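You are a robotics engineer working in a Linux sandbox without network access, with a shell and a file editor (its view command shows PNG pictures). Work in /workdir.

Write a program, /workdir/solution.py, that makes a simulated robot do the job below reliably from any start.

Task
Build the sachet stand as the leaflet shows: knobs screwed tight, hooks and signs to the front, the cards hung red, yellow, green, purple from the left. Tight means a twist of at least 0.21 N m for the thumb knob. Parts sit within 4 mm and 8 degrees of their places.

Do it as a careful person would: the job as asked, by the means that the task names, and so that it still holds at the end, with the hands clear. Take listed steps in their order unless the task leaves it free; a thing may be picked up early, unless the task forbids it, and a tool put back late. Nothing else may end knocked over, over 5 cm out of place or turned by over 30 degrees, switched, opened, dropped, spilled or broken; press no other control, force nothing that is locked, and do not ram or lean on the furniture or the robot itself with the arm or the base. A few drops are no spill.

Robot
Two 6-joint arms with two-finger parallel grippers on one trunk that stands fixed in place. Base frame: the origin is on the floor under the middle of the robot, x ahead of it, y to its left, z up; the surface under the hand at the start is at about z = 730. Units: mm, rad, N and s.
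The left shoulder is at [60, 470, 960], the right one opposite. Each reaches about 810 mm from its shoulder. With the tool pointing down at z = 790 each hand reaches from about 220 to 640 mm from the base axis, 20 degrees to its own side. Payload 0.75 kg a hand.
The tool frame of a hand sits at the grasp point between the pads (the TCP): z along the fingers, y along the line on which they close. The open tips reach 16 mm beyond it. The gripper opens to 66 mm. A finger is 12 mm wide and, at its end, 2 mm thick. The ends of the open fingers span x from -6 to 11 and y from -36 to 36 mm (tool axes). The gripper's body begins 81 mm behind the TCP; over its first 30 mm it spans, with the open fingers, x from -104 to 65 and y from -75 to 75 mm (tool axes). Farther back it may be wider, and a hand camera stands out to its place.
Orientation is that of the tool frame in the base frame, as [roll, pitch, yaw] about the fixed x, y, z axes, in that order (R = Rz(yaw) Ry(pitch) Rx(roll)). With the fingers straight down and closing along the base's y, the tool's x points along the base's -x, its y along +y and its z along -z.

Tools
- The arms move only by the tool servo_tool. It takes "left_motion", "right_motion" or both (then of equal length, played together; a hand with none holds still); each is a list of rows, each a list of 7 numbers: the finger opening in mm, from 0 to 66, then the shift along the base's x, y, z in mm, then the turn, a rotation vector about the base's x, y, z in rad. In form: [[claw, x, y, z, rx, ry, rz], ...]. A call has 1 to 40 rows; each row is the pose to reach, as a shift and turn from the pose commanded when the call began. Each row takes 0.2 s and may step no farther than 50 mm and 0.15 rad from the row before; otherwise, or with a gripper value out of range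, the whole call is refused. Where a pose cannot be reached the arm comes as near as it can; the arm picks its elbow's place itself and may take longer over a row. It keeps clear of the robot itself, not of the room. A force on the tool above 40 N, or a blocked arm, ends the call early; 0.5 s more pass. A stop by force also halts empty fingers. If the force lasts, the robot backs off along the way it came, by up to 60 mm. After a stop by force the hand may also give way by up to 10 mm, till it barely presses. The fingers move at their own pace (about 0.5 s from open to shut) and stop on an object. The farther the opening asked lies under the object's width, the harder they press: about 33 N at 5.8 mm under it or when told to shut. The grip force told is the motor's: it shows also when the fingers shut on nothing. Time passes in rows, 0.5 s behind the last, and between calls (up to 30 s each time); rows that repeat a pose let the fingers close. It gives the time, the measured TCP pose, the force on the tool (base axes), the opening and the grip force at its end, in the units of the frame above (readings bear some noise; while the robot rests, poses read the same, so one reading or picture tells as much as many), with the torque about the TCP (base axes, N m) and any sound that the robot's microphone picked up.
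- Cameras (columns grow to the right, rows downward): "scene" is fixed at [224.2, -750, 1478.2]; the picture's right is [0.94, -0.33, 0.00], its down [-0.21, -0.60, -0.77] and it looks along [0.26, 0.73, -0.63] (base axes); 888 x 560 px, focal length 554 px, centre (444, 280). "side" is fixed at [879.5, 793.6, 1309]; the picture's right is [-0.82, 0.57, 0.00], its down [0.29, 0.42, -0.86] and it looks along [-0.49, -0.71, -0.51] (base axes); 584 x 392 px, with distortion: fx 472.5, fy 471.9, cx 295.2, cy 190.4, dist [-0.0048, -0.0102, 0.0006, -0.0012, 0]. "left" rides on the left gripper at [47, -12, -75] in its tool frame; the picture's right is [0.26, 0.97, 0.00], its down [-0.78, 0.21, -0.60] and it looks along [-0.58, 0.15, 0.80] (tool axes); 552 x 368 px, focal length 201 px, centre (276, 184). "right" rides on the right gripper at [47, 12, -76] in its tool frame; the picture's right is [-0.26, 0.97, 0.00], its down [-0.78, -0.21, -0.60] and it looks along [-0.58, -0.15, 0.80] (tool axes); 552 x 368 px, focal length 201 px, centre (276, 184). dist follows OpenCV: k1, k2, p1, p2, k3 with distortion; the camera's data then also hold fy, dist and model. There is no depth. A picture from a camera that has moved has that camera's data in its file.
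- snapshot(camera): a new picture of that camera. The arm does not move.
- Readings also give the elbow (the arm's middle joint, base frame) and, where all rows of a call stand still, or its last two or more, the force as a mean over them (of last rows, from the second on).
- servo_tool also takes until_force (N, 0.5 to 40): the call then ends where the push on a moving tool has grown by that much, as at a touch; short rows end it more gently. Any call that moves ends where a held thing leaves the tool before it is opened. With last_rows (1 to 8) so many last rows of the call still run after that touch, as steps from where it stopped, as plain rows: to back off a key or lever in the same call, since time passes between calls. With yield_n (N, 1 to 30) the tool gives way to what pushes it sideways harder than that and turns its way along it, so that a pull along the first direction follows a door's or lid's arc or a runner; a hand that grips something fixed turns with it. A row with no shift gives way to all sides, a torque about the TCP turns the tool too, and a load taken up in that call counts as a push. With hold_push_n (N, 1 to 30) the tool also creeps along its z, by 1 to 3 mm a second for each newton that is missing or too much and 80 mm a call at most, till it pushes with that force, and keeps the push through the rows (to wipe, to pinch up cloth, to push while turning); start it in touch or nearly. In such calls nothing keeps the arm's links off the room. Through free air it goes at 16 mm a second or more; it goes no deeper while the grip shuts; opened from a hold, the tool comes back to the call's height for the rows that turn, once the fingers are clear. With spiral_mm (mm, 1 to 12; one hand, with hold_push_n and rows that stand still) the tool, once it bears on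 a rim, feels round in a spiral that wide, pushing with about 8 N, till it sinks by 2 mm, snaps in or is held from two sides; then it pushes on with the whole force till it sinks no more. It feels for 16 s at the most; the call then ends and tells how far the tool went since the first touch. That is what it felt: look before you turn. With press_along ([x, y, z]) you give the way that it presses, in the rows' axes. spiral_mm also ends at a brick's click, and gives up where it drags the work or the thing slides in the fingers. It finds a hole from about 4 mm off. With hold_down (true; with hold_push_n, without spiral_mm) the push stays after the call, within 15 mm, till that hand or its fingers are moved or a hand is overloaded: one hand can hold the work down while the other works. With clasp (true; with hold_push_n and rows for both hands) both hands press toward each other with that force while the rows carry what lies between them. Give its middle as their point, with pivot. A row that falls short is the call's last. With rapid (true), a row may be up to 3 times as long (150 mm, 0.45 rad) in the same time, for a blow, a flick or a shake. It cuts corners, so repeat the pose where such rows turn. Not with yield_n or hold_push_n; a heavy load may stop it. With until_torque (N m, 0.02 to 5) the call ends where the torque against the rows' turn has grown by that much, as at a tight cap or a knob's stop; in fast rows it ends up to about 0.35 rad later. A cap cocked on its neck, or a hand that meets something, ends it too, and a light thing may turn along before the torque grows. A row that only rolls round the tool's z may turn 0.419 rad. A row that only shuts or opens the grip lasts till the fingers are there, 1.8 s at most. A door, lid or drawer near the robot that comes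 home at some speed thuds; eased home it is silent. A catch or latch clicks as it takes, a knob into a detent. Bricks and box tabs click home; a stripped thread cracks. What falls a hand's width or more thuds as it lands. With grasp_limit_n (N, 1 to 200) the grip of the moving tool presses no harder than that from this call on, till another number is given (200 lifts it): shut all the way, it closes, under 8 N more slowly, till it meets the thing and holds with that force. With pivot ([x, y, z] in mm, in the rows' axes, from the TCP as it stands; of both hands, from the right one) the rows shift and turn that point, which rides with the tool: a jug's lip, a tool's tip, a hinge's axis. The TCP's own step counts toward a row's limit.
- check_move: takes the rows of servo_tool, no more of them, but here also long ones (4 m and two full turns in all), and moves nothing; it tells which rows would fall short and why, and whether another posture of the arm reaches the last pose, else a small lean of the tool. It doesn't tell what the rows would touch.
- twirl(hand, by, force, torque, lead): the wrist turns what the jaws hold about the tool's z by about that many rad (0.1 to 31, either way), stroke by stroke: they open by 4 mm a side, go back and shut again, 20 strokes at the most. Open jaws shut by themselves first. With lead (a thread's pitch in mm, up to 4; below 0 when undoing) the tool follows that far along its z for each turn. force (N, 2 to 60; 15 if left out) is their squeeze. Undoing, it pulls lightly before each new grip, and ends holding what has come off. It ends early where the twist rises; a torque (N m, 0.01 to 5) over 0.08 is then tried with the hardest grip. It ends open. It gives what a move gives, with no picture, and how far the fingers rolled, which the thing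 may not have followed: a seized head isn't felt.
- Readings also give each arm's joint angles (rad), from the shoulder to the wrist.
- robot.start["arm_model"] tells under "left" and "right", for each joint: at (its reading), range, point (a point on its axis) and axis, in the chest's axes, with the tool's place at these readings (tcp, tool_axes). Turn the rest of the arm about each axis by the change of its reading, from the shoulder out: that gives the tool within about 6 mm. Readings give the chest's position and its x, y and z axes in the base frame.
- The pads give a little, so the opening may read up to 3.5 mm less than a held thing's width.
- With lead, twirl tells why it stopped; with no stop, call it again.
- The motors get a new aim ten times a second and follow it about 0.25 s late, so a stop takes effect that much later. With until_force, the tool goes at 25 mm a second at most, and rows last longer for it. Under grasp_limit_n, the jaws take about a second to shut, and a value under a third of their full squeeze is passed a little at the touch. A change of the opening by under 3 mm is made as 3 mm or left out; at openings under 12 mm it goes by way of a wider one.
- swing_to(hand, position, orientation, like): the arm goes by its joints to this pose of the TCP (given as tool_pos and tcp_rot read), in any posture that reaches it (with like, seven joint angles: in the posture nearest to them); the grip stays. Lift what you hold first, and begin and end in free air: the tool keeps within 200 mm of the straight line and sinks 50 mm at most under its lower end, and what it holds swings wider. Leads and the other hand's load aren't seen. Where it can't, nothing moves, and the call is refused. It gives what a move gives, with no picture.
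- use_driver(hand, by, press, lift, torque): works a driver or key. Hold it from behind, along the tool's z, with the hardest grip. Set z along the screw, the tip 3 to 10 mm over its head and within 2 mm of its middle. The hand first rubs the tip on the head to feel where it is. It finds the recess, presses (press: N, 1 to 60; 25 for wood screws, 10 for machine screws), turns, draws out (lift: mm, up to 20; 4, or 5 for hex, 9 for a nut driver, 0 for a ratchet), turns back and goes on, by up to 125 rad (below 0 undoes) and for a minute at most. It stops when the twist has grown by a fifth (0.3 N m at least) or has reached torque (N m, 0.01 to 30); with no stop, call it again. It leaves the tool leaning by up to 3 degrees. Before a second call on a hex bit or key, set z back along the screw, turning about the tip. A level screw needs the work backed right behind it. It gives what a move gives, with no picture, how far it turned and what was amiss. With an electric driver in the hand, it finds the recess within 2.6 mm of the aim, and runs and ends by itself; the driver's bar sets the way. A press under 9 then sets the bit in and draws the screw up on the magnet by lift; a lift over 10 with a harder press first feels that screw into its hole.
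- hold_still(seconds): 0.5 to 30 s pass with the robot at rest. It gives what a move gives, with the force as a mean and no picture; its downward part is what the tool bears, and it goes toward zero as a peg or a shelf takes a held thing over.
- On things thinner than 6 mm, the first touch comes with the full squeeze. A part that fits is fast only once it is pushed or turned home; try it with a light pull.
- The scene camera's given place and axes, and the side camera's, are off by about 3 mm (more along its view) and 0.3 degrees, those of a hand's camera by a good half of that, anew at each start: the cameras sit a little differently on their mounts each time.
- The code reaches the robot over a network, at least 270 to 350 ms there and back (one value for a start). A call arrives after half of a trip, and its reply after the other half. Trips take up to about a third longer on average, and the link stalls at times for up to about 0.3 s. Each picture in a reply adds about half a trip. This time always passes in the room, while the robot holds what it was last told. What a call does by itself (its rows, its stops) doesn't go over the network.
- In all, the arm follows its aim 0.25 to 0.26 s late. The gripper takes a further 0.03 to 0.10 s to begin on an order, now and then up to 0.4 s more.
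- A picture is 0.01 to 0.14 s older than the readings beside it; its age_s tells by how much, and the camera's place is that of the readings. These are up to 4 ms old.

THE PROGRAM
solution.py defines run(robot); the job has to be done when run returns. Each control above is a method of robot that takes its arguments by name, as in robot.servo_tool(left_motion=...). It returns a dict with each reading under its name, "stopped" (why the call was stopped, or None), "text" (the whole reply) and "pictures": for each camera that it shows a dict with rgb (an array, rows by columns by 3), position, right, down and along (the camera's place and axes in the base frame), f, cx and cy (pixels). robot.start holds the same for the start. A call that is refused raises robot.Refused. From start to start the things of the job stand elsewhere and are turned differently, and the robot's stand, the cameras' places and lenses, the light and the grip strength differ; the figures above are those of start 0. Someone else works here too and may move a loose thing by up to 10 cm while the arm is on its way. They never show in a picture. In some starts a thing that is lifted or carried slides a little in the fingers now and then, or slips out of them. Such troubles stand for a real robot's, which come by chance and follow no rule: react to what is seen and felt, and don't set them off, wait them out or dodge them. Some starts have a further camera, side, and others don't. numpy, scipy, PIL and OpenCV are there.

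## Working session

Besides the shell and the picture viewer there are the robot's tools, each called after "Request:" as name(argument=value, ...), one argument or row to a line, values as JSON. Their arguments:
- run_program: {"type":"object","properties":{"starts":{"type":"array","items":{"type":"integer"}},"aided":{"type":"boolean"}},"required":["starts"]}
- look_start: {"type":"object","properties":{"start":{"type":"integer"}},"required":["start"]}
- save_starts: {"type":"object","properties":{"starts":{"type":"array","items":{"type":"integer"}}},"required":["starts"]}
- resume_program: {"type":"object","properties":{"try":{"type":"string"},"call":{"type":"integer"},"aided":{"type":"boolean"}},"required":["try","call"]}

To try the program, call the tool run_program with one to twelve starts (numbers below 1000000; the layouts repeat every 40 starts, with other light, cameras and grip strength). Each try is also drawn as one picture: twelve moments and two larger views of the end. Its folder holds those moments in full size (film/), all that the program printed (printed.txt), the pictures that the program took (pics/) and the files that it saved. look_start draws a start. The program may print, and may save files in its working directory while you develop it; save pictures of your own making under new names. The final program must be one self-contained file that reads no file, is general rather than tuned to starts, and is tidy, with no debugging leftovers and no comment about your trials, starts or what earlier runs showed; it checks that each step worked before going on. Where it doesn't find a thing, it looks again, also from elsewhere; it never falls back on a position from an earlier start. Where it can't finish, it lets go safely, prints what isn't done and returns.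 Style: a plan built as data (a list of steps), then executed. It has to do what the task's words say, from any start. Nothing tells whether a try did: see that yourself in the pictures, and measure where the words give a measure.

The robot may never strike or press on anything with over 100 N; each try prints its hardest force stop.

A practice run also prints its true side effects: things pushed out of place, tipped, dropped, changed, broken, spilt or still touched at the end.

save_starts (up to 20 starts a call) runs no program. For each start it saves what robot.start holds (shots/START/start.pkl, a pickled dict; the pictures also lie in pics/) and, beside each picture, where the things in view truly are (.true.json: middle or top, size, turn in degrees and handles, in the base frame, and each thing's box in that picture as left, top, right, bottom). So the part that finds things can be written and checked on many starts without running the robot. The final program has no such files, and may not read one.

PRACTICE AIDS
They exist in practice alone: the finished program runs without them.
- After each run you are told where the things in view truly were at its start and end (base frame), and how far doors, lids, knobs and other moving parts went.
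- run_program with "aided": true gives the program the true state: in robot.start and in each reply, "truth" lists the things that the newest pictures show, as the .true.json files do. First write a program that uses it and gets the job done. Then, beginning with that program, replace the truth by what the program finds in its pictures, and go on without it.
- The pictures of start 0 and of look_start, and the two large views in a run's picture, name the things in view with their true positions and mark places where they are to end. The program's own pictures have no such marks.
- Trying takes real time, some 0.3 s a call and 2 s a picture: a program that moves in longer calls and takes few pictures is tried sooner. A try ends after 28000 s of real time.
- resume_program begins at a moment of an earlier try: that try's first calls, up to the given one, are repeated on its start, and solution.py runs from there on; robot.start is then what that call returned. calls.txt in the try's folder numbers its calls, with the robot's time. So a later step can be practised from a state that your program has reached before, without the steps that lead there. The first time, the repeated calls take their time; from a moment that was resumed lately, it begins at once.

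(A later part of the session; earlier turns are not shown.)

```bash
cd /workdir; cat src/l_seat.py src/m_ways.py src/n_bar.py src/p_cards.py
```

```text
# ---------------------------------------------------------------- putting a held part into its seat

@dataclass
class Seat:
    """Where a part belongs on another, and how it finds its way in. Vectors are in the part's axes.

    The part comes down tilted so that its leading corner enters first, a little inside the hole. It is then rubbed
    toward that corner of the hole and from side to side until it drops in.
    """
    on: str
    place: np.ndarray
    depth: float
    corner: tuple = (0, 0, 0)
    tilt: tuple = (0, 0)
    inset: tuple = (0, 0)
    slide: tuple = (0, 0)
    rub: tuple = (3, 3)
    press: float = 4.0
    force: float = 7.0
    aim: float = 0.8
    dip: float = 1.5
    toll: float = 0.0
    play: tuple = (0.5, 1.5, 0.2, 1.5)
    droop: float = 0.0
    care: tuple = (1, 1, 1)
    skill: str = "insert"

    def frame(self, estimate):
        return estimate.pose(self.on) @ self.place

    def shares(self, other):
        return self.on == other.on and np.allclose(self.place[:3, 3], other.place[:3, 3])

    def approach(self, height, tilted=1.0, inset=1.0):
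        """The part's pose against its seated one, with its leading corner at that height above the rim."""
        toward = np.sign(self.corner[:2])
        R = turn(tilted * rad([-self.tilt[1] * toward[1], self.tilt[0] * toward[0], 0]))
        return pose(np.r_[-inset * toward * self.inset, self.depth + height] + self.corner - R @ self.corner, R)


CREEP = np.r_[0.6, 0.1, 0.6, rad([0.15, 1.2, 0.15])]
SLIDE = np.r_[4, 0.2, 4, rad([0.5, 7, 0.5])]
SINKING = np.r_[1.5, 0.2, 4.5, rad([0.5, 2.5, 0.5])]
PIVOTING = np.r_[2, 0.2, 2, rad([0.5, 9, 0.5])]


class Seating(FootWork):
    misses = 0

    def presume(self, name, seat):
        """Takes a part to rest in its seat, with no more doubt than its play there."""
        T = inv(self.pose(seat.on)) @ seat.frame(self.estimate) @ pose(R=Rx(rad(seat.droop)))
        self.estimate.put(name, seat.on, T, np.zeros(6))
        self.estimate.loosen(name, spread(*seat.play), pose(seat.corner))

    def held_point(self, hand, point):
        arm = self.arms[hand]
        return apply(self.estimate.relative(arm.held, arm.tool), point)

    def offset(self, name, seat, end=1):
        """How far a part's leading corner, or the one at its other end, is from its place, in the part's axes."""
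        corner = np.multiply(seat.corner, [end, 1, 1])
        return apply(inv(seat.frame(self.estimate)) @ self.pose(name), corner) - corner

    def swayed(self, hand, q, point, shift):
        """Readings at which the wrist alone has moved a point of the tool sideways."""
        J = jacobian(hand, q, apply(forward(hand, q), point))[[0, 1, 5], 3:] * [[1], [1], [60]]
        return q + np.r_[0, 0, 0, np.linalg.solve(J.T @ J + 400 * np.eye(3), J.T @ np.r_[shift[:2], 0])]

    def feel_in(self, hand, seat, vigour=1.0, rounds=2.5):
        """Lands the part on the rim and rubs it about."""
        arm, frame, point = self.arms[hand], seat.frame(self.estimate), self.held_point(hand, seat.corner)
        axes, start = frame[:3, :2], self.offset(arm.held, seat)[2] - seat.depth
        drop = lambda height: arm.solve(self.tool_for(hand, frame @ seat.approach(height)))
        path = [arm.q + drop(height) - drop(start) for height in np.linspace(start, min(start - 2, -seat.dip), 4)[1:]]
        landed = path[-1]
        path += [landed] * 2
        for share in np.linspace(0, 1, int(8 * rounds) + 1)[1:]:
            angle = 2 * np.pi * rounds * share
            shift = np.sign(seat.corner[:2]) * seat.slide * share + vigour * np.sqrt(share) * np.multiply(seat.rub, [np.cos(angle), np.sin(angle)])
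            path.append(self.swayed(hand, landed, point, axes @ shift))
        path += [self.swayed(hand, landed, point, axes @ (np.sign(seat.corner[:2]) * seat.slide))] * 2
        force = np.r_[0, 0, 0, 0.4, np.linspace(0.8, 1.2, len(path) - 4)] * seat.press
        self.urge(hand, path, np.outer(force, arm.pressing(point, -Z)))

    def push_home(self, hand, seat, way, force, rock=1.5):
        """Brings the part upright over the middle of its seat, then pushes it down by that much, rocking a little."""
        arm = self.arms[hand]
        now, sunk, count = arm.true_pose(), self.sunk(hand, seat), int(way / 3) + 1
        upright = self.tool_for(hand, seat.frame(self.estimate) @ seat.approach(-sunk, 0, 0))
        path = [arm.solve(between(now, upright, share, PAD)) for share in (0.5, 1, 1)]
        path += [arm.solve(shifted(upright, -Z * way * (i + 1) / count)) for i in range(count)]
        path += [self.swayed(hand, path[-1], PAD, shift) for shift in ring(0, 0, rock, 5)] + path[-1:]
        forces = np.r_[[0.5 * seat.press] * 3, np.linspace(seat.press, force, count), [force] * 6]
        self.urge(hand, path, np.outer(forces, arm.pressing(PAD, -Z)))

    def pads_on(self, name):
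        return self.estimate.relative(self.estimate.frames[name].parent, name) @ pose(PAD)

    def call_witness(self, hand, seat):
        """Takes the idle hand's camera to where it tells most about how the held part stands to its seat."""
        arm, idle, estimate = self.arms[hand], self.arms[OTHER[hand]], self.estimate
        name, picture, point = arm.held, self.snap(hand), apply(self.pose(arm.held), seat.corner)
        seated = arm.boxes(arm.solve(self.tool_for(hand, seat.frame(estimate))), 50)
        obstacles, names = {idle.hand: np.concatenate([self.obstacles(idle.hand), seated])}, {name, *self.near(seat.on, 200)}
        outlooks = [self.easiest([o for far in (160, 230, 300) for o in self.outlooks(idle.hand, point, far, way, far / 20)], obstacles)
                    for way in slants((35, 55, 75), 30)]
        before, posture, options = estimate.save(), (idle.q, idle.load), []
        estimate.loosen(name, SLIDE, self.pads_on(name))
        estimate.P = prior = estimate.forecast(picture, names) + 0.05 * estimate.P
        picture.name = idle.hand
        for outlook in filter(lambda outlook: outlook.hand, outlooks):
            idle.q, estimate.P = idle.solve(outlook.pose), prior
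            idle.load = gravity_load(idle.hand, idle.q)
            estimate.P = estimate.forecast(self.masked(picture), names)
            axes, doubt = self.pose(name)[:3, :3] * seat.care, estimate.doubt(name, seat.on, seat.corner)[:3, :3]
            options.append((np.sqrt(np.trace(axes.T @ doubt @ axes)) + 0.012 * outlook.cost, outlook.pose))
        estimate.restore(before)
        (idle.q, idle.load), self.witness = posture, ()
        for _, T in sorted(options, key=cost_of)[:3]:
            with suppress(NoWay):
                self.travel(idle.hand, T)
                self.witness = (idle.hand,)
                return

    def moved_in(self, hand):
        """The move that would put a held part back to where it was in the fingers when they closed."""
        arm = self.arms[hand]
        return inv(self.estimate.relative(arm.held, arm.tool)) @ arm.taken

    def turned_in(self, hand):
        return norm(rotvec(self.moved_in(hand)[:3, :3])) > rad(18)

    def slides(self, hand, carried, pushed):
        """How a held part may have moved in the fingers: any way, not after all, down when carried, or round when pushed."""
        pads, down, undone = self.pads_on(self.arms[hand].held), -self.arms[hand].true_pose()[2, :3], self.moved_in(hand)
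        plumb = pads @ pose(R=Ry(np.arctan2(down[0], down[2])))
        yield Suspicion(SLIDE, pads, margin=0.05 if self.misses else 0.1)
        if norm(apply(undone, pads[:3, 3]) - pads[:3, 3]) > 6 or self.turned_in(hand):
            yield Suspicion(2 * CREEP, pads, undone, 0.02)
        if carried:
            yield Suspicion(SINKING, plumb, pose(10 * plumb[:3, 2]), 0.02 if self.misses else 0.06)
        if pushed or carried and self.misses:
            yield from (Suspicion(PIVOTING, pads, pads @ pose(R=Ry(rad(angle))) @ inv(pads), 0.14) for angle in (-33, 33))

    def watch(self, hand, marks, cameras=(), carried=False, pushed=False):
        """Looks at the surroundings of a held part, then at the part; tells how well the hands' pictures bear it out."""
        name = self.arms[hand].held
        pictures = [self.snap(camera) for camera in (*self.witness, hand, *cameras) if camera in self.grey]
        marks, close = [n for n in marks if n != name], pictures[:len(self.witness) + 1]
        if marks and (carried or pushed):
            self.suspect(close, self.lineage(marks[0])[0], [Suspicion(NUDGE)])
        fits = [self.look(picture.name, marks, picture) for picture in pictures]
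        shares = [fit.share for fit in fits if sum(fit.counts.values()) > 150]
        if shares and max(shares) < 0.45:
            raise Lost(marks[0])
        self.estimate.loosen(name, CREEP, self.pads_on(name))
        self.suspect(close, name, list(self.slides(hand, carried, pushed)))
        for picture in pictures:
            self.look(picture.name, [name], picture)
        return self.borne_out(name, close)

    def hover(self, hand, seat, height, marks, error=(0, 0)):
        """Holds the part just above the rim, as well aimed as the joints allow."""
        arm = self.arms[hand]
        for first in (True, False, False):
            self.watch(hand, marks, ("scene", "side") * (first and not self.witness), first)
            goal = self.tool_for(hand, seat.frame(self.estimate) @ seat.approach(height) @ pose((*error, 0)))
            if norm(difference(arm.true_pose(), goal)[1]) > rad(22):
                raise Trouble(f"the {arm.held} has turned in the fingers")
            point, within = self.held_point(hand, seat.corner), tolerance(seat.aim, 2.5, 0.9)
            if arm.fewest_joints(goal, point, within)[1] < 1.4:
                return
            self.settle(hand, goal, within, point, 3)

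    def sunk(self, hand, seat):
        return seat.depth - self.offset(self.arms[hand].held, seat)[2]

    def lift(self, hand, snug, beyond=12.0):
        """Raises the held part; while it is still snug in a seat, in short pulls, so that it does not wedge."""
        arm = self.arms[hand]
        start, last, rock, up = arm.true_pose(), -9.0, 1.0, self.pose(arm.held)[:3, 2]
        up = up if snug and angle_between(up, Z) < 6 else Z
        for _ in range(int(snug / 12) + 8):
            risen = arm.true_pose()[2, 3] - start[2, 3]
            if risen > snug - 4:
                if risen < snug + beyond - 6:
                    clear = self.line(hand, shifted(start, max(snug + 6, risen + 6) * up), 8)
                    far = arm.solve(within_reach(hand, shifted(start, max(snug + beyond, risen + 12) * up), 600))
                    self.follow(hand, clear + [far] * bool(joint_room(far) > 0))
                return
            rock, last = (1.0 if risen > last + 3 else min(rock + 1.5, 6)), risen
            path = self.line(hand, shifted(start, (risen + (14 if rock == 1 else 8)) * up), 4)
            path += path[-1:] * 4 * (rock > 1)
            path = [self.swayed(hand, q, PAD, shift) for q, shift in zip(path, ring(0, 0, rock, len(path)))] + path[-1:]
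            self.urge(hand, path, arm.pressing(PAD, (0.5 + rock) * Z))
        self.rest(hand)
        raise Stuck(f"the {arm.held} is stuck")

    def press_in(self, hand, seat):
        """Pushes a part that has found its seat all the way home; tells whether it got there."""
        slow = 0
        while slow < (3 if self.sunk(hand, seat) > 5 else 1) and self.sunk(hand, seat) > 0.5:
            before = self.sunk(hand, seat)
            way = np.clip(seat.depth - before, 1, 4 if slow else 5 if before < 4 else 8 if before < 20 else 14)
            self.push_home(hand, seat, way, seat.force, 1.5 + 1.5 * slow)
            if self.sunk(hand, seat) > seat.depth - 2.5:
                return True
            slow = slow + 1 if self.sunk(hand, seat) < before + 2.5 else 0
        return False

    def is_home(self, name, seat):
        """Tells whether a part stands upright at the bottom of its seat, not on its rim and not beside it."""
        offset, tilt = self.offset(name, seat), angle_between(self.pose(name)[:3, 2], seat.frame(self.estimate)[:3, 2])
        highest = max(offset[2], self.offset(name, seat, -1)[2] - 1)
        return -5 < highest < min(4, 0.6 * seat.depth) and norm(offset[:2]) < 6 and tilt < 10

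    def miss(self, hand, seat):
        """A part that has missed its seat was not where it was taken to be, or the seat was not."""
        name = self.arms[hand].held
        self.misses += 1
        self.estimate.loosen(name, 2 * CREEP, self.pads_on(name))
        self.estimate.loosen(self.lineage(seat.on)[0], 0.5 * NUDGE)

    def insert(self, hand, seat):
        """Puts the held part into its seat, or lifts it out and tries again, aiming ever wider round the seat."""
        self.travel(hand, self.tool_for(hand, seat.frame(self.estimate) @ seat.approach(20)))
        self.call_witness(hand, seat)
        name, marks = self.arms[hand].held, self.near(seat.on, 200)
        for _ in range(6):
            wide = np.clip(self.misses - 1, 0, 8) ** 0.5
            self.hover(hand, seat, 5, marks, wide * np.array([np.cos(2.4 * self.misses), np.sin(2.4 * self.misses)]))
            self.feel_in(hand, seat, 1 + 0.4 * min(self.misses, 3))
            if self.press_in(hand, seat):
                self.rest(hand)
                if self.watch(hand, marks, pushed=True) > -0.5 * (1 + self.misses) and self.is_home(name, seat):
                    return
            self.lift(hand, self.sunk(hand, seat))
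            self.miss(hand, seat)
        raise Trouble(f"the {name} does not go in")

    def set_down(self, hand, seat):
        """Lowers the held part onto a flat place until it bears on it."""
        arm = self.arms[hand]
        self.travel(hand, self.tool_for(hand, seat.frame(self.estimate) @ seat.approach(20)))
        self.watch(hand, self.near(arm.held), ("scene", "side"), True)
        self.urge(hand, self.line(hand, self.tool_for(hand, seat.frame(self.estimate) @ seat.approach(-2)), 4))
        self.rest(hand)

    def sits(self, name, seat):
        """Its depth tells whether a part sits in its seat; pictures are less sure of its place across."""
        return bool(np.all(np.abs([self.offset(name, seat, end) for end in (1, -1)]) < [7, 7, 3.5] + 2 * spread(*seat.play)[:3]))

    def let_go(self, hand, seat):
        """Leaves the held part in its seat, and sees that it sits there."""
        self.fingers(hand, min(self.arms[hand].gap + 17, 66))
        name = self.release(hand, seat.on)
        self.presume(name, seat)
        self.back_off(hand, name)
        pictures = [self.snap(camera) for camera in (hand, *self.witness)]
        for picture in pictures:
            self.look(picture.name, self.near(name, 200)[1:], picture)
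        self.verify(pictures, name, [name], spread(4, 5))
        self.witness, self.misses = (), 0
        if not self.sits(name, seat):
            raise Trouble(f"the {name} does not sit in its place")
        self.presume(name, seat)
        for picture in pictures:
            self.look(picture.name, [name], picture)


# ---------------------------------------------------------------- how each part is held and where it may go

@dataclass
class Grip:
    """The tool's pose on a part. Taking the part may tip it by the skew. A rough grip only serves to move it to a free place."""
    cost: float
    pose: np.ndarray
    width: float
    opening: float
    skew: np.ndarray = field(default_factory=pose)
    rough: bool = False


def grips_about(points, closings, leans, width, opening, toll=0.08, short=0.0):
    """The fingers lean about the line on which they close, above zero with the camera on top, and stop short of a point."""
    return [Grip(toll * abs(lean) + 3 * (lean < 0) + extra, backed(grip_at(point, closing, turn(rad(lean) * closing) @ -Z), short), width, opening)
            for (*point, extra), closing, lean in product(points, closings, leans)]


def variants(grips, toll, **changes):
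    return [replace(grip, cost=grip.cost + toll, **changes) for grip in grips]


def bar_grips():
    places = [(0, 0, 12, 0), (0, 0, 15, 4), (0, 0, 18.5, 25), (-30, 0, 13, 10), (30, 0, 13, 10), (-60, 0, 13, 28), (60, 0, 13, 28)]
    grips = grips_about(places, (Y, -Y), (0, 12, 24, 34, 44, -12, -24, -34), 34, 52)
    far = grips_about([(x, 0, 16, x * x / 100) for x in (-50, -25, 0, 25, 50)], (Y, -Y), (0, 24, 34, 44, -24, -34), 35, 58)
    return grips + [grip for angle in (-13, 13) for grip in variants(far, 14, skew=pose(R=Rx(rad(angle))), rough=True)]


def hook_grips():
    """A hook that lies on its side is pinched beside its wire, or moved by its wire or by the ends of its block and peg."""
    grips = grips_about([(0, 0, 14, 0)], (X, -X), (0, 15, 30, 42, -20), 14, 28)
    grips += grips_about([(0, 0, 10, 20)], (Y, -Y), (0, 25, 42, -25, -44), 14, 28, short=13.5)
    grips += variants(grips_about([(0, 0, 10, 0)], (Y, -Y), (66, 90, -66, -90), 14, 28, 0, 13.5), 14, rough=True)
    ends = [Grip(height + 0.1 * abs(lean), grip_at((height * side, 0, 3), closing, Rz(rad(lean)) @ X * -side), 30, 46, rough=True)
            for side, height, closing, lean in product((1, -1), (6, 9), (Z, -Z), (0, 18, -18, 35, -35))]
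    wires = [Grip(3 * short - y / 5, backed(grip_at((0, y, 10), closing, Rz(rad(lean)) @ X * -side), short), 3.5, 20, rough=True)
             for side, y, short, closing, lean in product((1, -1), (-20, -34), (5, 8, 10), (Z, -Z), (0, 22, -22))]
    return grips + ends + variants(ends, 12, opening=38) + wires


Kind = namedtuple("Kind", "grips snug")
AROUND = (X, Y, -X, -Y)
CARD_GRIPS = grips_about([(-13, 0, 145, 0), (13, 0, 145, 0)], (Y, -Y), (0, 20, 32, 44), 1.5, 20)
KINDS = {
    "plate": Kind(grips_about([(0, 0, 42, 0)], (Y, -Y), (0, 15, 30, 45, -20), 4, 24), 14),
    "header": Kind(grips_about([(0, 0, 52, 0)], (Y, -Y), (0, 15, 30, 45, -20), 4, 24), 14),
    "post": Kind(grips_about([(0, 0, 100, 0), (0, 0, 125, 2)], AROUND, (55, 70, 82), 20, 38, 0)
                 + grips_about([(0, 0, 100, 12)], AROUND, (55, 70, 85), 20, 38, 0, short=5), 42),
    "bar": Kind(bar_grips(), 0),
    "knob": Kind(grips_about([(0, 0, 13.5, 0)], np.c_[ring(0, 0, 1, 8), np.zeros(8)], (0, 18, 32, 45, 58, -22, -38), 27.7, 46), 0),
    "hook": Kind(hook_grips(), 12),
    "card": Kind(CARD_GRIPS + variants(CARD_GRIPS, 12, skew=pose(R=Rx(rad(3))), opening=34), 30)}


def socket_seats(side):
    return [Seat("foot", flat(*SOCKETS[side], 8, k * np.pi / 2), 42, (10, 10, 0), (2, 2), (1.5, 1.5), (4, 4), (2, 2)) for k in range(4)]


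def hole_seat(on, x, y, z):
    return Seat(on, pose((x, y, z)), 12, (3.5, 3.5, -12), (2, 2), (0.3, 0.3), (0.5, 0.5), (2, 2), dip=4,
                play=(0.4, 1.4, 0.4, 1.5), droop=2.7)


SIGN_SEATS = {"plate": Seat("foot", pose((0, HOLDER_Y, 8)), 10.5, (35, 0, 0), (3, 0), (2.5, 0), (6, 0), (0, 6)),
              "header": Seat("bar", pose((0, SLOT_Y, 4)), 10, (75, 0, 0), (1.5, 0), (2.5, 0), (6, 0), (0, 8))}


def rack_seats(seats, rack, depth):
    """Seats like these in the rack that a part came from, where it can be taken with another grip."""
    return [replace(seat, on=place.parent, place=place.base @ pose(R=seat.place[:3, :3]), depth=depth, toll=40)
            for seat in seats for place in rack]


class Spot(Seat):
    """A free place, where a part lies as it happens to."""

    def approach(self, height, *_):
        return pose(height * self.place[2, :3])


class Ways(Seating):
    def free_places(self, name, attitude=LEVEL, count=150):
        """Seats on the table and on the trays where a part lies clear of everything else."""
        trays, seats = [(inv(self.pose(n)), SHAPES[n].boxes[0]) for n in TRAYS], []
        obstacles = np.concatenate([self.surroundings(name), self.fixed])
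        boxes = boxes_from([np.percentile(corners(SHAPES[name].boxes).reshape(-1, 3) @ attitude.T, (0, 100), axis=0).T])
        bottom = boxes[0, 0, 2] - boxes[0, 4, 2]
        boxes[:, 4] += [10, 10, -1.5]
        for x, y, yaw in self.random.uniform((self.edge + 45, -500, -np.pi), (600, 600, np.pi), (4000, 3)):
            raised = any(np.all(np.abs(apply(back, (x, y, 0)) - box[0])[:2] < box[4, :2] - 30) for back, box in trays)
            T = flat(x, y, TABLE + 8 * raised - bottom, yaw)
            if len(seats) < count and separation(placed(T, boxes), obstacles, 1).min() > 0:
                place = inv(self.pose("left tray")) @ T @ pose(R=attitude)
                seats.append(Spot("left tray", place, 0, toll=8, play=(3, 5, 3, 3), skill="set_down"))
        return seats

    def fitness(self, name, T, free, holds, taking):
        """The strain of each of these (hand, grip) on a part between one pose and another, where it has come free."""
        grips, out = KINDS[kind_of(name)].grips, {}
        obstacles = {hand: self.obstacles(hand, [name, OTHER[hand]]) for hand in HANDS}
        for hand, number in holds:
            grip = grips[number]
            held, cost = grip.skew @ grip.pose if taking else grip.pose, 0.0
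            for share, tool in ((1, T @ held), (0.3, backed(T @ held, STANDOFF + 3)), (0.3, free @ held)):
                cost += share * self.strain(hand, tool, grip.opening, obstacles[hand]) if cost < np.inf else 0
            if cost < np.inf:
                out[hand, number] = cost
        return out

    def way_for(self, name, free, goals, relays, shunned):
        """The cheapest row of (hand, grip, seat) that takes a part to one of its goals, by way of a relay if that is better.

        Where there is no such row, it goes to the relay that offers the most good grips, and is looked at anew from there.
        """
        def at(seat, holds):
            T, holds = seat.frame(self.estimate), [hold for hold in holds if isinstance(seat, Spot) or not grips[hold[1]].rough]
            return self.fitness(name, T, T @ seat.approach(22), holds, False)

        def cheapest(first, second, seat):
            legs = [(first[hold] + strain + grips[hold[1]].cost + seat.toll, [(*hold, seat)]) for hold, strain in second.items() if hold in first]
            return min(legs, key=cost_of, default=(np.inf, []))

        grips = KINDS[kind_of(name)].grips
        every = [(hand, number) for hand in HANDS for number in range(len(grips))]
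        start = {hold: cost + 10 * shunned.count((name, *hold)) for hold, cost in self.fitness(name, self.pose(name), free, every, True).items()}
        ends = [(seat, at(seat, every)) for seat in goals]
        best = min((cheapest(start, end, seat) for seat, end in ends), key=cost_of, default=(np.inf, []))
        legs = sorted((cheapest(start, at(relay, start), relay) for relay in (relays(name) if best[0] > 14 else ())), key=cost_of)
        for cost, leg in legs:
            if cost + 10 < best[0]:
                again = at(leg[0][2], {hold for _, end in ends for hold in end})
                onward = min((cheapest(again, end, seat) for seat, end in ends), key=cost_of)
                best = min(best, (cost + 10 + onward[0], leg + onward[1]), key=cost_of)
        if best[0] == np.inf:
            firm = [hold for hold in every if grips[hold[1]].cost < 9]
            ease = lambda seat: sum(strain < 8 for strain in at(seat, firm).values()) / len(firm)
            best = min(((300 + cost - 300 * ease(leg[0][2]), leg) for cost, leg in legs[:25] if leg), key=cost_of, default=best)
        return best


# ---------------------------------------------------------------- the cross bar

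STUD_LENGTH = STUD_TOP - POST_LENGTH


class Studs(Seat):
    """The bar's seat on the two studs as they stand; the hole that is its leading corner lies right over its stud."""

    def frame(self, estimate):
        foot = estimate.pose("foot")
        tops = sorted((apply(estimate.relative(f"post {i}", "foot"), (0, 0, STUD_TOP)) for i in (1, 2)), key=lambda p: p[0])
        R = Rz(np.arctan2(*(tops[1] - tops[0])[1::-1]))
        return foot @ pose(np.r_[tops[int(self.corner[0] > 0)][:2], self.place[2, 3]] - R @ self.corner, R)


def stud_seat(x, tilt=2.5):
    return Studs("foot", pose((0, SOCKETS[0][1], 8 + POST_LENGTH)), STUD_LENGTH, (x, 0, 0), (tilt, 0), rub=(6, 6), dip=4,
                 play=(2, 0.3, 0.3, 0.6), skill="lay_bar")


class BarWork(Ways):
    def lay_bar(self, hand, seat):
        """Threads the bar on the nearer stud, then on the other, and lowers it. It pivots in the fingers, which the camera sees."""
        ends = sorted((x for x, _ in SOCKETS), key=lambda x: abs(self.pads_on("bar")[0, 3] + 15 - x))
        self.travel(hand, self.tool_for(hand, seat.frame(self.estimate) @ stud_seat(ends[0]).approach(18)))
        for attempt in range(12):
            threaded = [x for x in ends if self.sunk(hand, stud_seat(x)) > 4.5]
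            if len(threaded) == 2:
                self.press_in(hand, stud_seat(ends[0], 0))
                self.watch(hand, ["foot"])
                if min(self.sunk(hand, stud_seat(x)) for x in ends) > STUD_LENGTH - 5:
                    return self.rest(hand)
                continue
            seat = stud_seat(-threaded[0], -3.5) if threaded else stud_seat(ends[0])
            free = [f"post {i}" for i in (1, 2) if all(self.estimate.relative(f"post {i}", "foot")[0, 3] * x < 0 for x in threaded)]
            if attempt:
                self.slide(hand, self.tool_for(hand, seat.frame(self.estimate) @ seat.approach(8)), 4)
            self.hover(hand, seat, 4, ["foot", "plate", *free])
            self.feel_in(hand, seat)
            self.watch(hand, ["foot"], ("scene",))
        raise Trouble("the bar does not go onto the studs")


# ---------------------------------------------------------------- the cards

TIP_Y, HANG_Y, HANGING, THREADING = WIRE[2, 1], -36.0, 137.7, 128.0


class Wire(Seat):
    """A card's seat on a hook: it hangs plumb, halfway along the wire."""

    def frame(self, estimate):
        hole = apply(estimate.pose(self.on), self.place[:3, 3])
        return flat(*hole[:2], hole[2] - HANGING, yaw_of(estimate.pose("bar")))

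    def approach(self, height, *_):
        return pose((0, TIP_Y - HANG_Y - height - 6, WIRE[2, 2] - WIRE[1, 2] + HANGING - THREADING))


def card_seat(hook, y=HANG_Y):
    place = pose((0, y, np.interp(y, WIRE[::-1, 1], WIRE[::-1, 2])))
    return Wire(hook, place, 0, (0, 0, HANGING), play=(3, 2, 1, 6), care=(1, 0.2, 1), skill="hang")


class CardWork(KnobWork):
    def on_wire(self, hand, hook, y, rise=HANGING - THREADING):
        """The tool's pose with the held card at that place along a hook's wire, raised so that the wire is in mid hole."""
        return self.tool_for(hand, shifted(card_seat(hook, y).frame(self.estimate), rise * Z))

    def along_wire(self, name, hook):
        return apply(self.estimate.relative(name, hook), (0, 0, THREADING))[1]

    def run_along(self, hand, hook, end):
        """Moves the held card along the wire, to that place."""
        start = self.along_wire(self.arms[hand].held, hook)
        places = np.linspace(start, end, int(abs(end - start) / 4.5) + 2)
        self.follow(hand, [self.arms[hand].solve(self.on_wire(hand, hook, y)) for y in places[int(end > start):]])

    def threaded(self, hand, hook):
        """How far the wire has gone through the held card. A card that misses it bends the arm and tips the stand back."""
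        before = self.estimate.save()
        self.estimate.loosen("bar", [0, 0, 0, rad(2.5), 0, 0], pose(-POST_LENGTH * Z))
        for camera in (*(self.witness or ["scene"]), hand):
            self.look(camera, self.company("bar"))
        way = self.along_wire(self.arms[hand].held, hook) - TIP_Y
        self.estimate.restore(before)
        return way

    def hang(self, hand, seat):
        """Runs the card's hole along the wire from its tip, then lowers the card till it all but hangs."""
        arm, hook, marks = self.arms[hand], seat.on, self.near(seat.on, 200)
        self.travel(hand, self.on_wire(hand, hook, TIP_Y - 28))
        self.call_witness(hand, seat)
        self.watch(hand, marks, () if self.witness else ("scene", "side"), True)
        self.slide(hand, self.on_wire(hand, hook, TIP_Y - 10), 6)
        for _ in range(3):
            self.watch(hand, marks, (), self.misses > 0)
            goal, point = self.on_wire(hand, hook, TIP_Y - 10), self.held_point(hand, (0, 0, THREADING))
            within = tolerance(1.8, 4, 3, axis=self.pose("bar")[:3, 1])
            if arm.fewest_joints(goal, point, within)[1] < 1.3:
                break
            self.settle(hand, goal, within, point, 3)
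        self.run_along(hand, hook, TIP_Y + 16)
        if self.threaded(hand, hook) > 7:
            self.run_along(hand, hook, HANG_Y)
            return self.slide(hand, self.on_wire(hand, hook, HANG_Y, 4), 3)
        self.unhang(hand, hook)
        self.miss(hand, seat)
        raise Trouble("the wire has missed the card's hole")

    def unhang(self, hand, hook):
        self.run_along(hand, hook, TIP_Y - 28)
```

```bash
cd /workdir; cat H; grep -an "== \|!!" runs/047_start66/log.txt | cut -c1-150 | sed -n 1,60p
```

```text
#!/bin/bash
# H run start from to [grep -v pattern] [width]
awk -v f=$3 -v t=$4 '{c=$1; gsub(/\[/,"",c); if (c+0>=f && c+0<=t) print}' /workdir/runs/$(printf %03d $1)_start$2/log.txt | grep -av "${5:-  look }" | sed 's/the force on the tool passed its limit at/F/; s/(the readings.*//; s/ truth / /; s/  */ /g' | cut -c1-${6:-150}
1:[0 0] == 0 find the trays and the foot rss 123
13:[15 28] == 1 find the parts on the right tray rss 290
21:[19 38] == 2 find the parts on the left tray rss 306
39:[29 65] == 3 bring the foot within reach rss 336
148:[183 339] == 4 put the price plate into its holder rss 393
182:[217 401] == 5 stand the right post in its socket rss 451
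224:[259 489] == 6 stand the left post in its socket rss 451
265:[299 571] == 7 lay the cross bar on the posts rss 451
445:[418 769] == 8 set the right knob on its stud rss 451
543:[498 921] == 9 screw the right knob tight rss 478
588:[566 1059] == 10 set the left knob on its stud rss 478
637:[606 1142] == 11 screw the left knob tight rss 478
663:[644 1251] !! screw the left knob tight: the knob 1 has caught askew
691:[691 1340] == 12 put a hook into hole 4 rss 548
764:[751 1469] == 13 put a hook into hole 3 rss 548
840:[811 1593] == 14 put a hook into hole 2 rss 548
905:[866 1712] == 15 put a hook into hole 1 rss 548
940:[896 1775] == 16 hang the red card rss 548
971:[925 1850] == 17 hang the yellow card rss 548
1001:[956 1939] == 18 hang the green card rss 548
1031:[987 2010] == 19 hang the purple card rss 548
1062:[1015 2071] == 20 put the header into the bar's slot rss 548
1102:[1052 2148] == 21 see that all parts have kept their places rss 548
1117:[1060 2168] == 22 take the hands clear rss 548
```

```bash
cd /workdir; cat dev/log.py; cat dev/pushed.py
```

```text
# ======== dev logging for the whole job
from itertools import groupby
def trace(name,after):
    f=getattr(Job,name)
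    def g(s,*a,**k):
        r=f(s,*a,**k); after(s,r,*a,**k); return r
    setattr(Job,name,g)
def st(c,h,t):
    a=c.arms[h]; say(t,show(a.true_pose()),'gap %.1f sq %.0f'%(a.gap,a.squeeze),'F',a.force.round())
def table(c,edge):
    trays=np.array([corners(placed(c.pose(n),SHAPES[n].boxes[:1]))[0] for n in ('left tray','right tray')]); back,middle=trays[...,0].max(),trays[...,1].mean(); c.edge=edge
    c.fixed=np.concatenate([TABLE_TOP,boxes_from([((back+40,1200),(middle-280,middle+280),(TABLE,1020)),((back+170,1200),(-1500,1500),(TABLE,1500)),((edge,1200),(-1500,trays[...,1].min()-70),(TABLE,930)),((edge,1200),(trays[...,1].max()+260,1500),(TABLE,1100))])])
fl=lambda v:' '.join('%.1f'%x for x in v)
def sstate(c,h,seat):
    name=c.arms[h].held; C=c.estimate.doubt(name,seat.on,seat.corner)
    return '[%s | %s] sd %s Fz %.0f'%(fl(c.offset(name,seat)-seat.depth*Z),fl(deg(rotvec((inv(seat.frame(c.estimate))@c.pose(name))[:3,:3]))),fl(np.sqrt(np.diag(C)[:3])),c.arms[h].force[2])
KEYS={'post':'square post','hook':'display hook','knob':'thumb knob','bar':'cross bar','plate':'sachet price plate','header':'spice header','foot':'sachet stand foot','red':'chilli sachet card','yellow':'turmeric sachet card','green':'mint sachet card','purple':'masala sachet card'}
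def truth_of(c,name):
    key=KEYS.get(name.split()[0])
    if key not in TRUTH: return ''
    m=apply(c.pose(name),middle_of(name)); t=min(TRUTH[key],key=lambda t:norm(np.array(t['centre'])-m))
    return 'est %s y%.0f t%.0f truth d%s y%d t%d'%(m.round(),deg(yaw_of(c.pose(name))),angle_between(c.pose(name)[:3,2],Z),(np.array(t['centre'])-m).round(1),t['yaw'],t['tilt'])
trace('plan_drag',lambda c,p,*a: say('foot',show(c.pose('foot')),p and [(k,len(list(v))-1) for k,v in groupby(x[0] for x in p)]))
trace('pull',lambda c,r,hand,socket,grip,states: st(c,hand,'pulled %.0f'%r))
for nm in ('hover','feel_in','push_home'): trace(nm,lambda c,r,h,seat,*a,nm=nm,**k: say(nm,sstate(c,h,seat)))
def wit_(c,r,h,seat):
    if not c.witness: return say('NO WITNESS')
    p=apply(c.pose(c.arms[h].held),seat.corner); d=p-c.pose(OTHER[h])[:3,3]; e=p-c.pose(h)[:3,3]
    say('  witness far %.0f tilt %.0f toward %.0f vs own %.0f closing %.0f'%(norm(d),angle_between(d,-Z),deg(np.arctan2(d[1],d[0])),angle_between(d,e),angle_between(d,c.arms[h].true_pose()[:3,1])))
trace('call_witness',wit_)
def wat_(c,r,h,marks,*a,**k):
    n=c.arms[h].held; T=c.estimate.relative(n,h+' tool')@pose(middle_of(n)); ref='bar' if 'bar' in c.fitted else 'foot'
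    say('  held',n,'in tool',fl(T[:3,3]),'| ev %.1f'%r,truth_of(c,n)[4:].split('] ',1)[-1],'| ref',truth_of(c,ref).split('truth')[-1])
trace('watch',wat_)
trace('take',lambda c,r,h,name,*a,**k: st(c,h,'took '+name))
trace('lift',lambda c,r,h,*a,**k: st(c,h,'lifted'))
trace('hang',lambda c,r,h,seat: say('hung',sstate(c,h,seat)))
trace('threaded',lambda c,r,h,hook: say('  threaded %.1f'%r))
trace('is_home',lambda c,r,name,seat: say('  home',r,fl(c.offset(name,seat)),'tilt %.1f'%angle_between(c.pose(name)[:3,2],Z)))
trace('unhang',lambda c,r,h,hook: say('  unhung'))
trace('way_for',lambda c,r,name,*a,**k: say('  way',name,round(r[0],1),r[1] and [(h,n,int(angle_between(KINDS[kind_of(name)].grips[n].pose[:3,2],-Z)),s.on,int(s.place[0,3])) for h,n,s in r[1]]))
trace('let_go',lambda c,r,h,seat,*a: say('seated',c.errand.name,fl(c.offset(c.errand.name,seat)),truth_of(c,c.errand.name)))
trace('roll',lambda c,r,h,ang,**k: say('  roll %.0f q6 %.0f twist %.2f'%(deg(ang),deg(c.arms[h].q[5]),c.arms[h].twist)))
trace('refind',lambda c,r,name: say('REFOUND',name,c.estimate.frames[name].parent,truth_of(c,name)))
trace('survey_left_tray',lambda c,r: [say('  found',n,c.estimate.frames[n].parent,truth_of(c,n)) for n in c.things() if 'tray' not in n]+[say('edge %.0f'%c.edge)])
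_ev=Job.evidence; _sus=Job.suspect; _ver=Job.verify; _dec=Job.decide; _judge=Job.judge; LAST={}
def ev_(s,*a):
    LAST['ev']=r=_ev(s,*a); return r
def sus_(s,picture,name,*a):
    T=s.pose(name); r=_sus(s,picture,name,*a)
    if r: say('SHIFTED',name,fl((s.pose(name)-T)[:3,3]))
    return r
def ver_(s,hand,name,*a):
    LAST['ev']=0
    T=s.pose(name)
    try: return _ver(s,hand,name,*a)
    finally: say('  verify',name,'%.1f'%LAST.get('ev',0),'moved',fl(difference(T,s.pose(name))[0]),truth_of(s,name))
def judge_(s,*a):
    v=_judge(s,*a); LAST.setdefault('J',[]).append(v); return v
def dec_(s,name,*a):
    LAST['J']=J=[]; r=_dec(s,name,*a); J.sort(key=lambda v:-v.sum()); say('  decide',name,r[1],len(J),*[v.round(1) for v in J[:2]]); return r
Job.evidence,Job.suspect,Job.verify,Job.decide,Job.judge=ev_,sus_,ver_,dec_,judge_
_print=print
def print(*a,**k):
    if 'file' not in k and 'flush' not in k and SAVE[0]: say('!!',*a)
    else: _print(*a,**k)
def go_on(c,first,last=99):
    import traceback
    steps=list(PLAN[first:last])
    while steps:
        c.step=step=steps[0]; i=PLAN.index(step); say('==',i,step.title,'rss %.0f'%(__import__('resource').getrusage(0).ru_maxrss/1024))
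        try: ok=c.carry_out(step)
        except TimeoutError: say('CAPPED'); _print('capped at',i,step.title); return
        except Exception: say('CRASH',traceback.format_exc()[-900:]); ok=False
        if not ok: _print('failed at',i,step.title); c.stand_down(); return
        steps.pop(0)
        dump(c,'s%02d.pkl'%i)
    _print('done; cpu %.0f'%time.process_time())
_bo=Job.borne_out
def bo_(s,name,pics):
    LAST['ev']=r=_bo(s,name,pics)
    if getattr(s,'step',None) and s.step.action==Job.inspect: say('  inspect',name,'%.1f'%r,truth_of(s,name).split('truth')[-1])
    return r
Job.borne_out=bo_
def resume(robot,run,start,tag):
    import glob
    d='/workdir/runs/%03d_start%d'%(run,start)
    return load((glob.glob(f'{d}/{tag}.pkl')+sorted(glob.glob(f'{d}/o/{tag}_*.pkl')))[0],Spy(robot))
def run(robot):
    go_on(Job(Spy(robot)),0)
# replay of the watches after a push
exec(open('/workdir/dev/core.py').read())
import sys,glob,re
say=lambda *a,**k:None
def cases(d):
    first=False
    for line in open(d+'/log.txt',errors='ignore'):
        if 'push_home' in line: first=True
        if 'lifted' in line or 'hover' in line: first=False
        m=re.match(r'\[(\d+) .*held (.*) in tool (.*) \| .*t(\d+) truth d\[(.*?)\] y(-?\d+) t(\d+) .*ref +d\[(.*?)\]',line)
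        if not m or not first or m[2]=='bar': continue
        first=False; n=int(m[1]); xs=[(f,pickle.load(open(f,'rb'))) for k in range(n-3,n+1) for f in glob.glob(f'{d}/o/{k:04d}_*.pkl')]
        xs=sorted([(f,x) for f,x in xs if x['calls']==n],key=lambda v:os.path.getmtime(v[0])); xs=[(f,x) for f,x in xs if x['names']!=[m[2]] and x['camera'] in HANDS]
        if xs: yield n,xs,m[2],int(m[4]),int(m[7])
for d in sys.argv[1:]:
    out=[]
    for n,xs,name,t_est,t_true in cases(d):
        c=load(xs[0][0]); h=[h for h in HANDS if c.arms[h].held==name][0]; pics={x['camera']:c.picture(x['camera'],dict(x['data'],rgb=rgb_of(d,x))) for f,x in xs}
        c.snap=lambda cam:pics[cam]
        ev=c.watch(h,xs[0][1]['names'],pushed=True); t=angle_between(c.pose(name)[:3,2],Z)
        out.append('%s%d %s %.1f%s'%('!'*int(abs(t-t_true)>6),n,short(name)[:3],ev,' (%d was %d true %d)'%(t,t_est,t_true) if max(t,t_est,t_true)>7 else ''))
    print(d[-11:],'; '.join(out),flush=True)
```

```bash
cd /workdir; ./H 47 66 600 692 "zzz" 170; echo; grep -a "== \|!!" runs/047_start68/log.txt | cut -c1-120 | sed -n 8,20p
```

```text
[602 1137] look right z0.9 p2:97/49 foot:97/140 h3:85/7 bar:89/122 (0.1s)
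[602 1137] look left z0.7 p2:100/22 foot:94/256 h3:95/60 h4:86/69 bar:90/413 (0.2s)
[602 1137] look right z0.0 (0.0s)
[602 1137] look left z1.9 k1:95/85 (0.0s)
[602 1137] held knob 1 in tool 2.5 0.2 10.1 | ev 3.5 y-101 t2 d[-6.5 0.8 -0.5] y146 t0 | ref d[-6.9 1. 0.5] y-101 t0
[602 1137] home True 1.0 -0.4 0.9 tilt 1.6
[606 1142] look left z1.9 foot:96/206 p2:100/11 h3:96/51 h4:92/60 bar:95/452 (0.1s)
[606 1142] look right z1.1 foot:97/140 p2:95/49 h3:85/7 bar:84/126 (0.1s)
[606 1142] look left z2.0 k1:96/84 (0.0s)
[606 1142] look right z1.9 k1:93/49 (0.0s)
[606 1142] verify knob 1 5.7 moved -0.4 -0.5 1.0 est [340. 97. 968.] y-101 t1 d[-7.4 0.4 -0.6] y146 t0
[606 1142] look left z1.7 k1:96/83 (0.0s)
[606 1142] look right z1.5 k1:93/47 (0.0s)
[606 1142] seated knob 1 0.4 -0.3 1.0 est [340. 97. 967.] y-102 t1 d[-7.4 0.3 -0.5] y146 t0
[606 1142] == 11 screw the left knob tight rss 478
[611 1165] look left z1.8 k1:86/83 foot:88/82 h2:98/27 h3:95/29 h4:100/34 bar:98/107 (0.1s)
[611 1165] verify knob 1 2.9 moved -0.8 0.1 0.0 est [340. 97. 968.] y-102 t0 d[-6.6 0.1 -0.5] y146 t0
[613 1168] look left z1.3 k1:89/105 foot:93/80 h2:93/30 h3:95/32 h4:96/34 bar:92/117 (0.2s)
[616 1176] roll 270 q6 -141 twist 0.13
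[618 1180] roll -270 q6 129 twist -0.05
[619 1180] look left z1.5 k1:92/125 bar:88/130 (0.1s)
[621 1186] <servo_tool> row 12 (left hand): the torque grew by the amount asked
[621 1186] roll 270 q6 -125 twist -0.22
[622 1188] roll 15 q6 -138 twist 0.23
[623 1189] roll -1 q6 -138 twist 0.04
[625 1198] roll -270 q6 131 twist -0.03
[626 1198] look left z1.8 k1:91/124 bar:94/131 (0.1s)
[628 1208] <servo_tool> row 24 (left hand): the torque grew by the amount asked
[628 1208] roll 270 q6 -50 twist -0.22
[629 1209] roll 15 q6 -62 twist 0.35
[630 1210] roll 8 q6 -70 twist 0.38
[631 1212] roll -2 q6 -70 twist 0.02
[633 1213] look left z5.0 k1:95/110 bar:72/265 (0.1s)
[635 1222] roll -238 q6 167 twist -0.05
[637 1232] roll 270 q6 -102 twist 0.06
[639 1235] <servo_tool> row 6 (left hand): the held thing left the tool
[639 1235] roll -270 q6 -56 twist 0.03
[641 1241] <servo_tool> left hand out of reach, approached as far as the arm can: row 16 (row 16: joint 6 at its end (1 is at the shoulder); short by 1.0 mm and 0.14 rad)
[641 1241] roll 270 q6 -174 twist 0.38
[643 1250] roll -256 q6 82 twist -0.10
[644 1251] !! screw the left knob tight: the knob 1 has caught askew
[645 1254] <servo_tool> left hand out of reach, approached as far as the arm can: row 13 (row 13: joint 6 at its end (1 is at the shoulder); short by 2.0 mm and 0.175 rad
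[648 1258] look scene z4.5 RT:92/119 LT:84/199 foot:86/100 plate:92/14 header:82/17 red:62/30 yellow:81/31 green:43/21 purple:91/30 p1:94/37 h1:88/27 h2:96/27 h3:96/26 h4
[649 1258] look side z4.0 RT:91/100 LT:94/302 foot:88/120 plate:100/14 header:100/6 p1:78/32 p2:90/40 h1:96/30 h2:96/30 h3:97/28 h4:100/29 k1:63/23 k2:52/15 bar:72/105 (0
[653 1264] look left z4.9 k1:89/81 foot:92/95 plate:97/44 h2:100/14 h3:100/15 h4:100/5 bar:69/128 (0.1s)
[653 1264] verify knob 1 3.1 moved 1.8 -2.1 -0.2 est [342. 95. 965.] y-122 t1 d[-5.7 -1.4 -0.2] y-61 t0
[655 1266] look left z1.9 k1:82/89 foot:95/74 p2:11/8 h2:100/18 h3:100/18 h4:77/9 bar:81/171 (0.2s)
[660 1278] roll 315 q6 -161 twist 0.09
[662 1283] roll -315 q6 153 twist -0.04
[663 1283] look left z1.7 k1:89/117 bar:64/211 (0.1s)
[665 1289] roll 315 q6 -162 twist 0.07
[667 1294] roll -315 q6 153 twist -0.05
[668 1294] look left z1.5 k1:92/119 bar:70/208 (0.1s)
[670 1300] roll 315 q6 -162 twist 0.08
[672 1305] roll -315 q6 153 twist -0.03
[673 1305] look left z1.4 k1:88/118 bar:78/206 (0.1s)
[675 1311] roll 315 q6 -162 twist 0.13
[677 1317] roll -315 q6 153 twist -0.00
[678 1317] look left z2.7 k1:90/121 bar:85/200 (0.1s)
[680 1322] roll 315 q6 -161 twist 0.17
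[681 1324] roll -1 q6 -161 twist 0.04
[683 1329] roll -315 q6 154 twist -0.03
[684 1329] look left z2.5 k1:92/120 bar:85/201 (0.1s)
[686 1332] <servo_tool> row 3 (left hand): the torque grew by the amount asked
[686 1332] roll 224 q6 123 twist -0.40
[687 1334] roll 15 q6 113 twist 0.62
[688 1335] roll -3 q6 112 twist -0.02
[690 1336] look left z1.9 k1:86/118 bar:89/123 (0.1s)
[691 1340] == 12 put a hook into hole 4 rss 548
[692 1340] way hook 1 24.2 [('left', 17, 42, 'bar', 93)]
[692 1340] way hook 2 25.1 [('left', 17, 42, 'bar', 93)]
[692 1340] way hook 3 24.9 [('left', 17, 42, 'bar', 93)]
[692 1340] way hook 4 18.5 [('left', 1, 15, 'bar', -31), ('right', 2, 30, 'bar', 93)]

[328 618] == 6 stand the left post in its socket rss 434
[365 723] == 7 lay the cross bar on the posts rss 434
[409 810] == 8 set the right knob on its stud rss 434
[454 903] == 9 screw the right knob tight rss 434
[521 1025] == 10 set the left knob on its stud rss 487
[550 1098] == 11 screw the left knob tight rss 487
[595 1241] !! screw the left knob tight: the knob 1 has caught askew
[669 1368] == 12 put a hook into hole 4 rss 487
[731 1507] == 13 put a hook into hole 3 rss 487
[763 1584] == 14 put a hook into hole 2 rss 487
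[791 1647] == 15 put a hook into hole 1 rss 499
[851 1772] == 16 hang the red card rss 499
[884 1850] == 17 hang the yellow card rss 499
```

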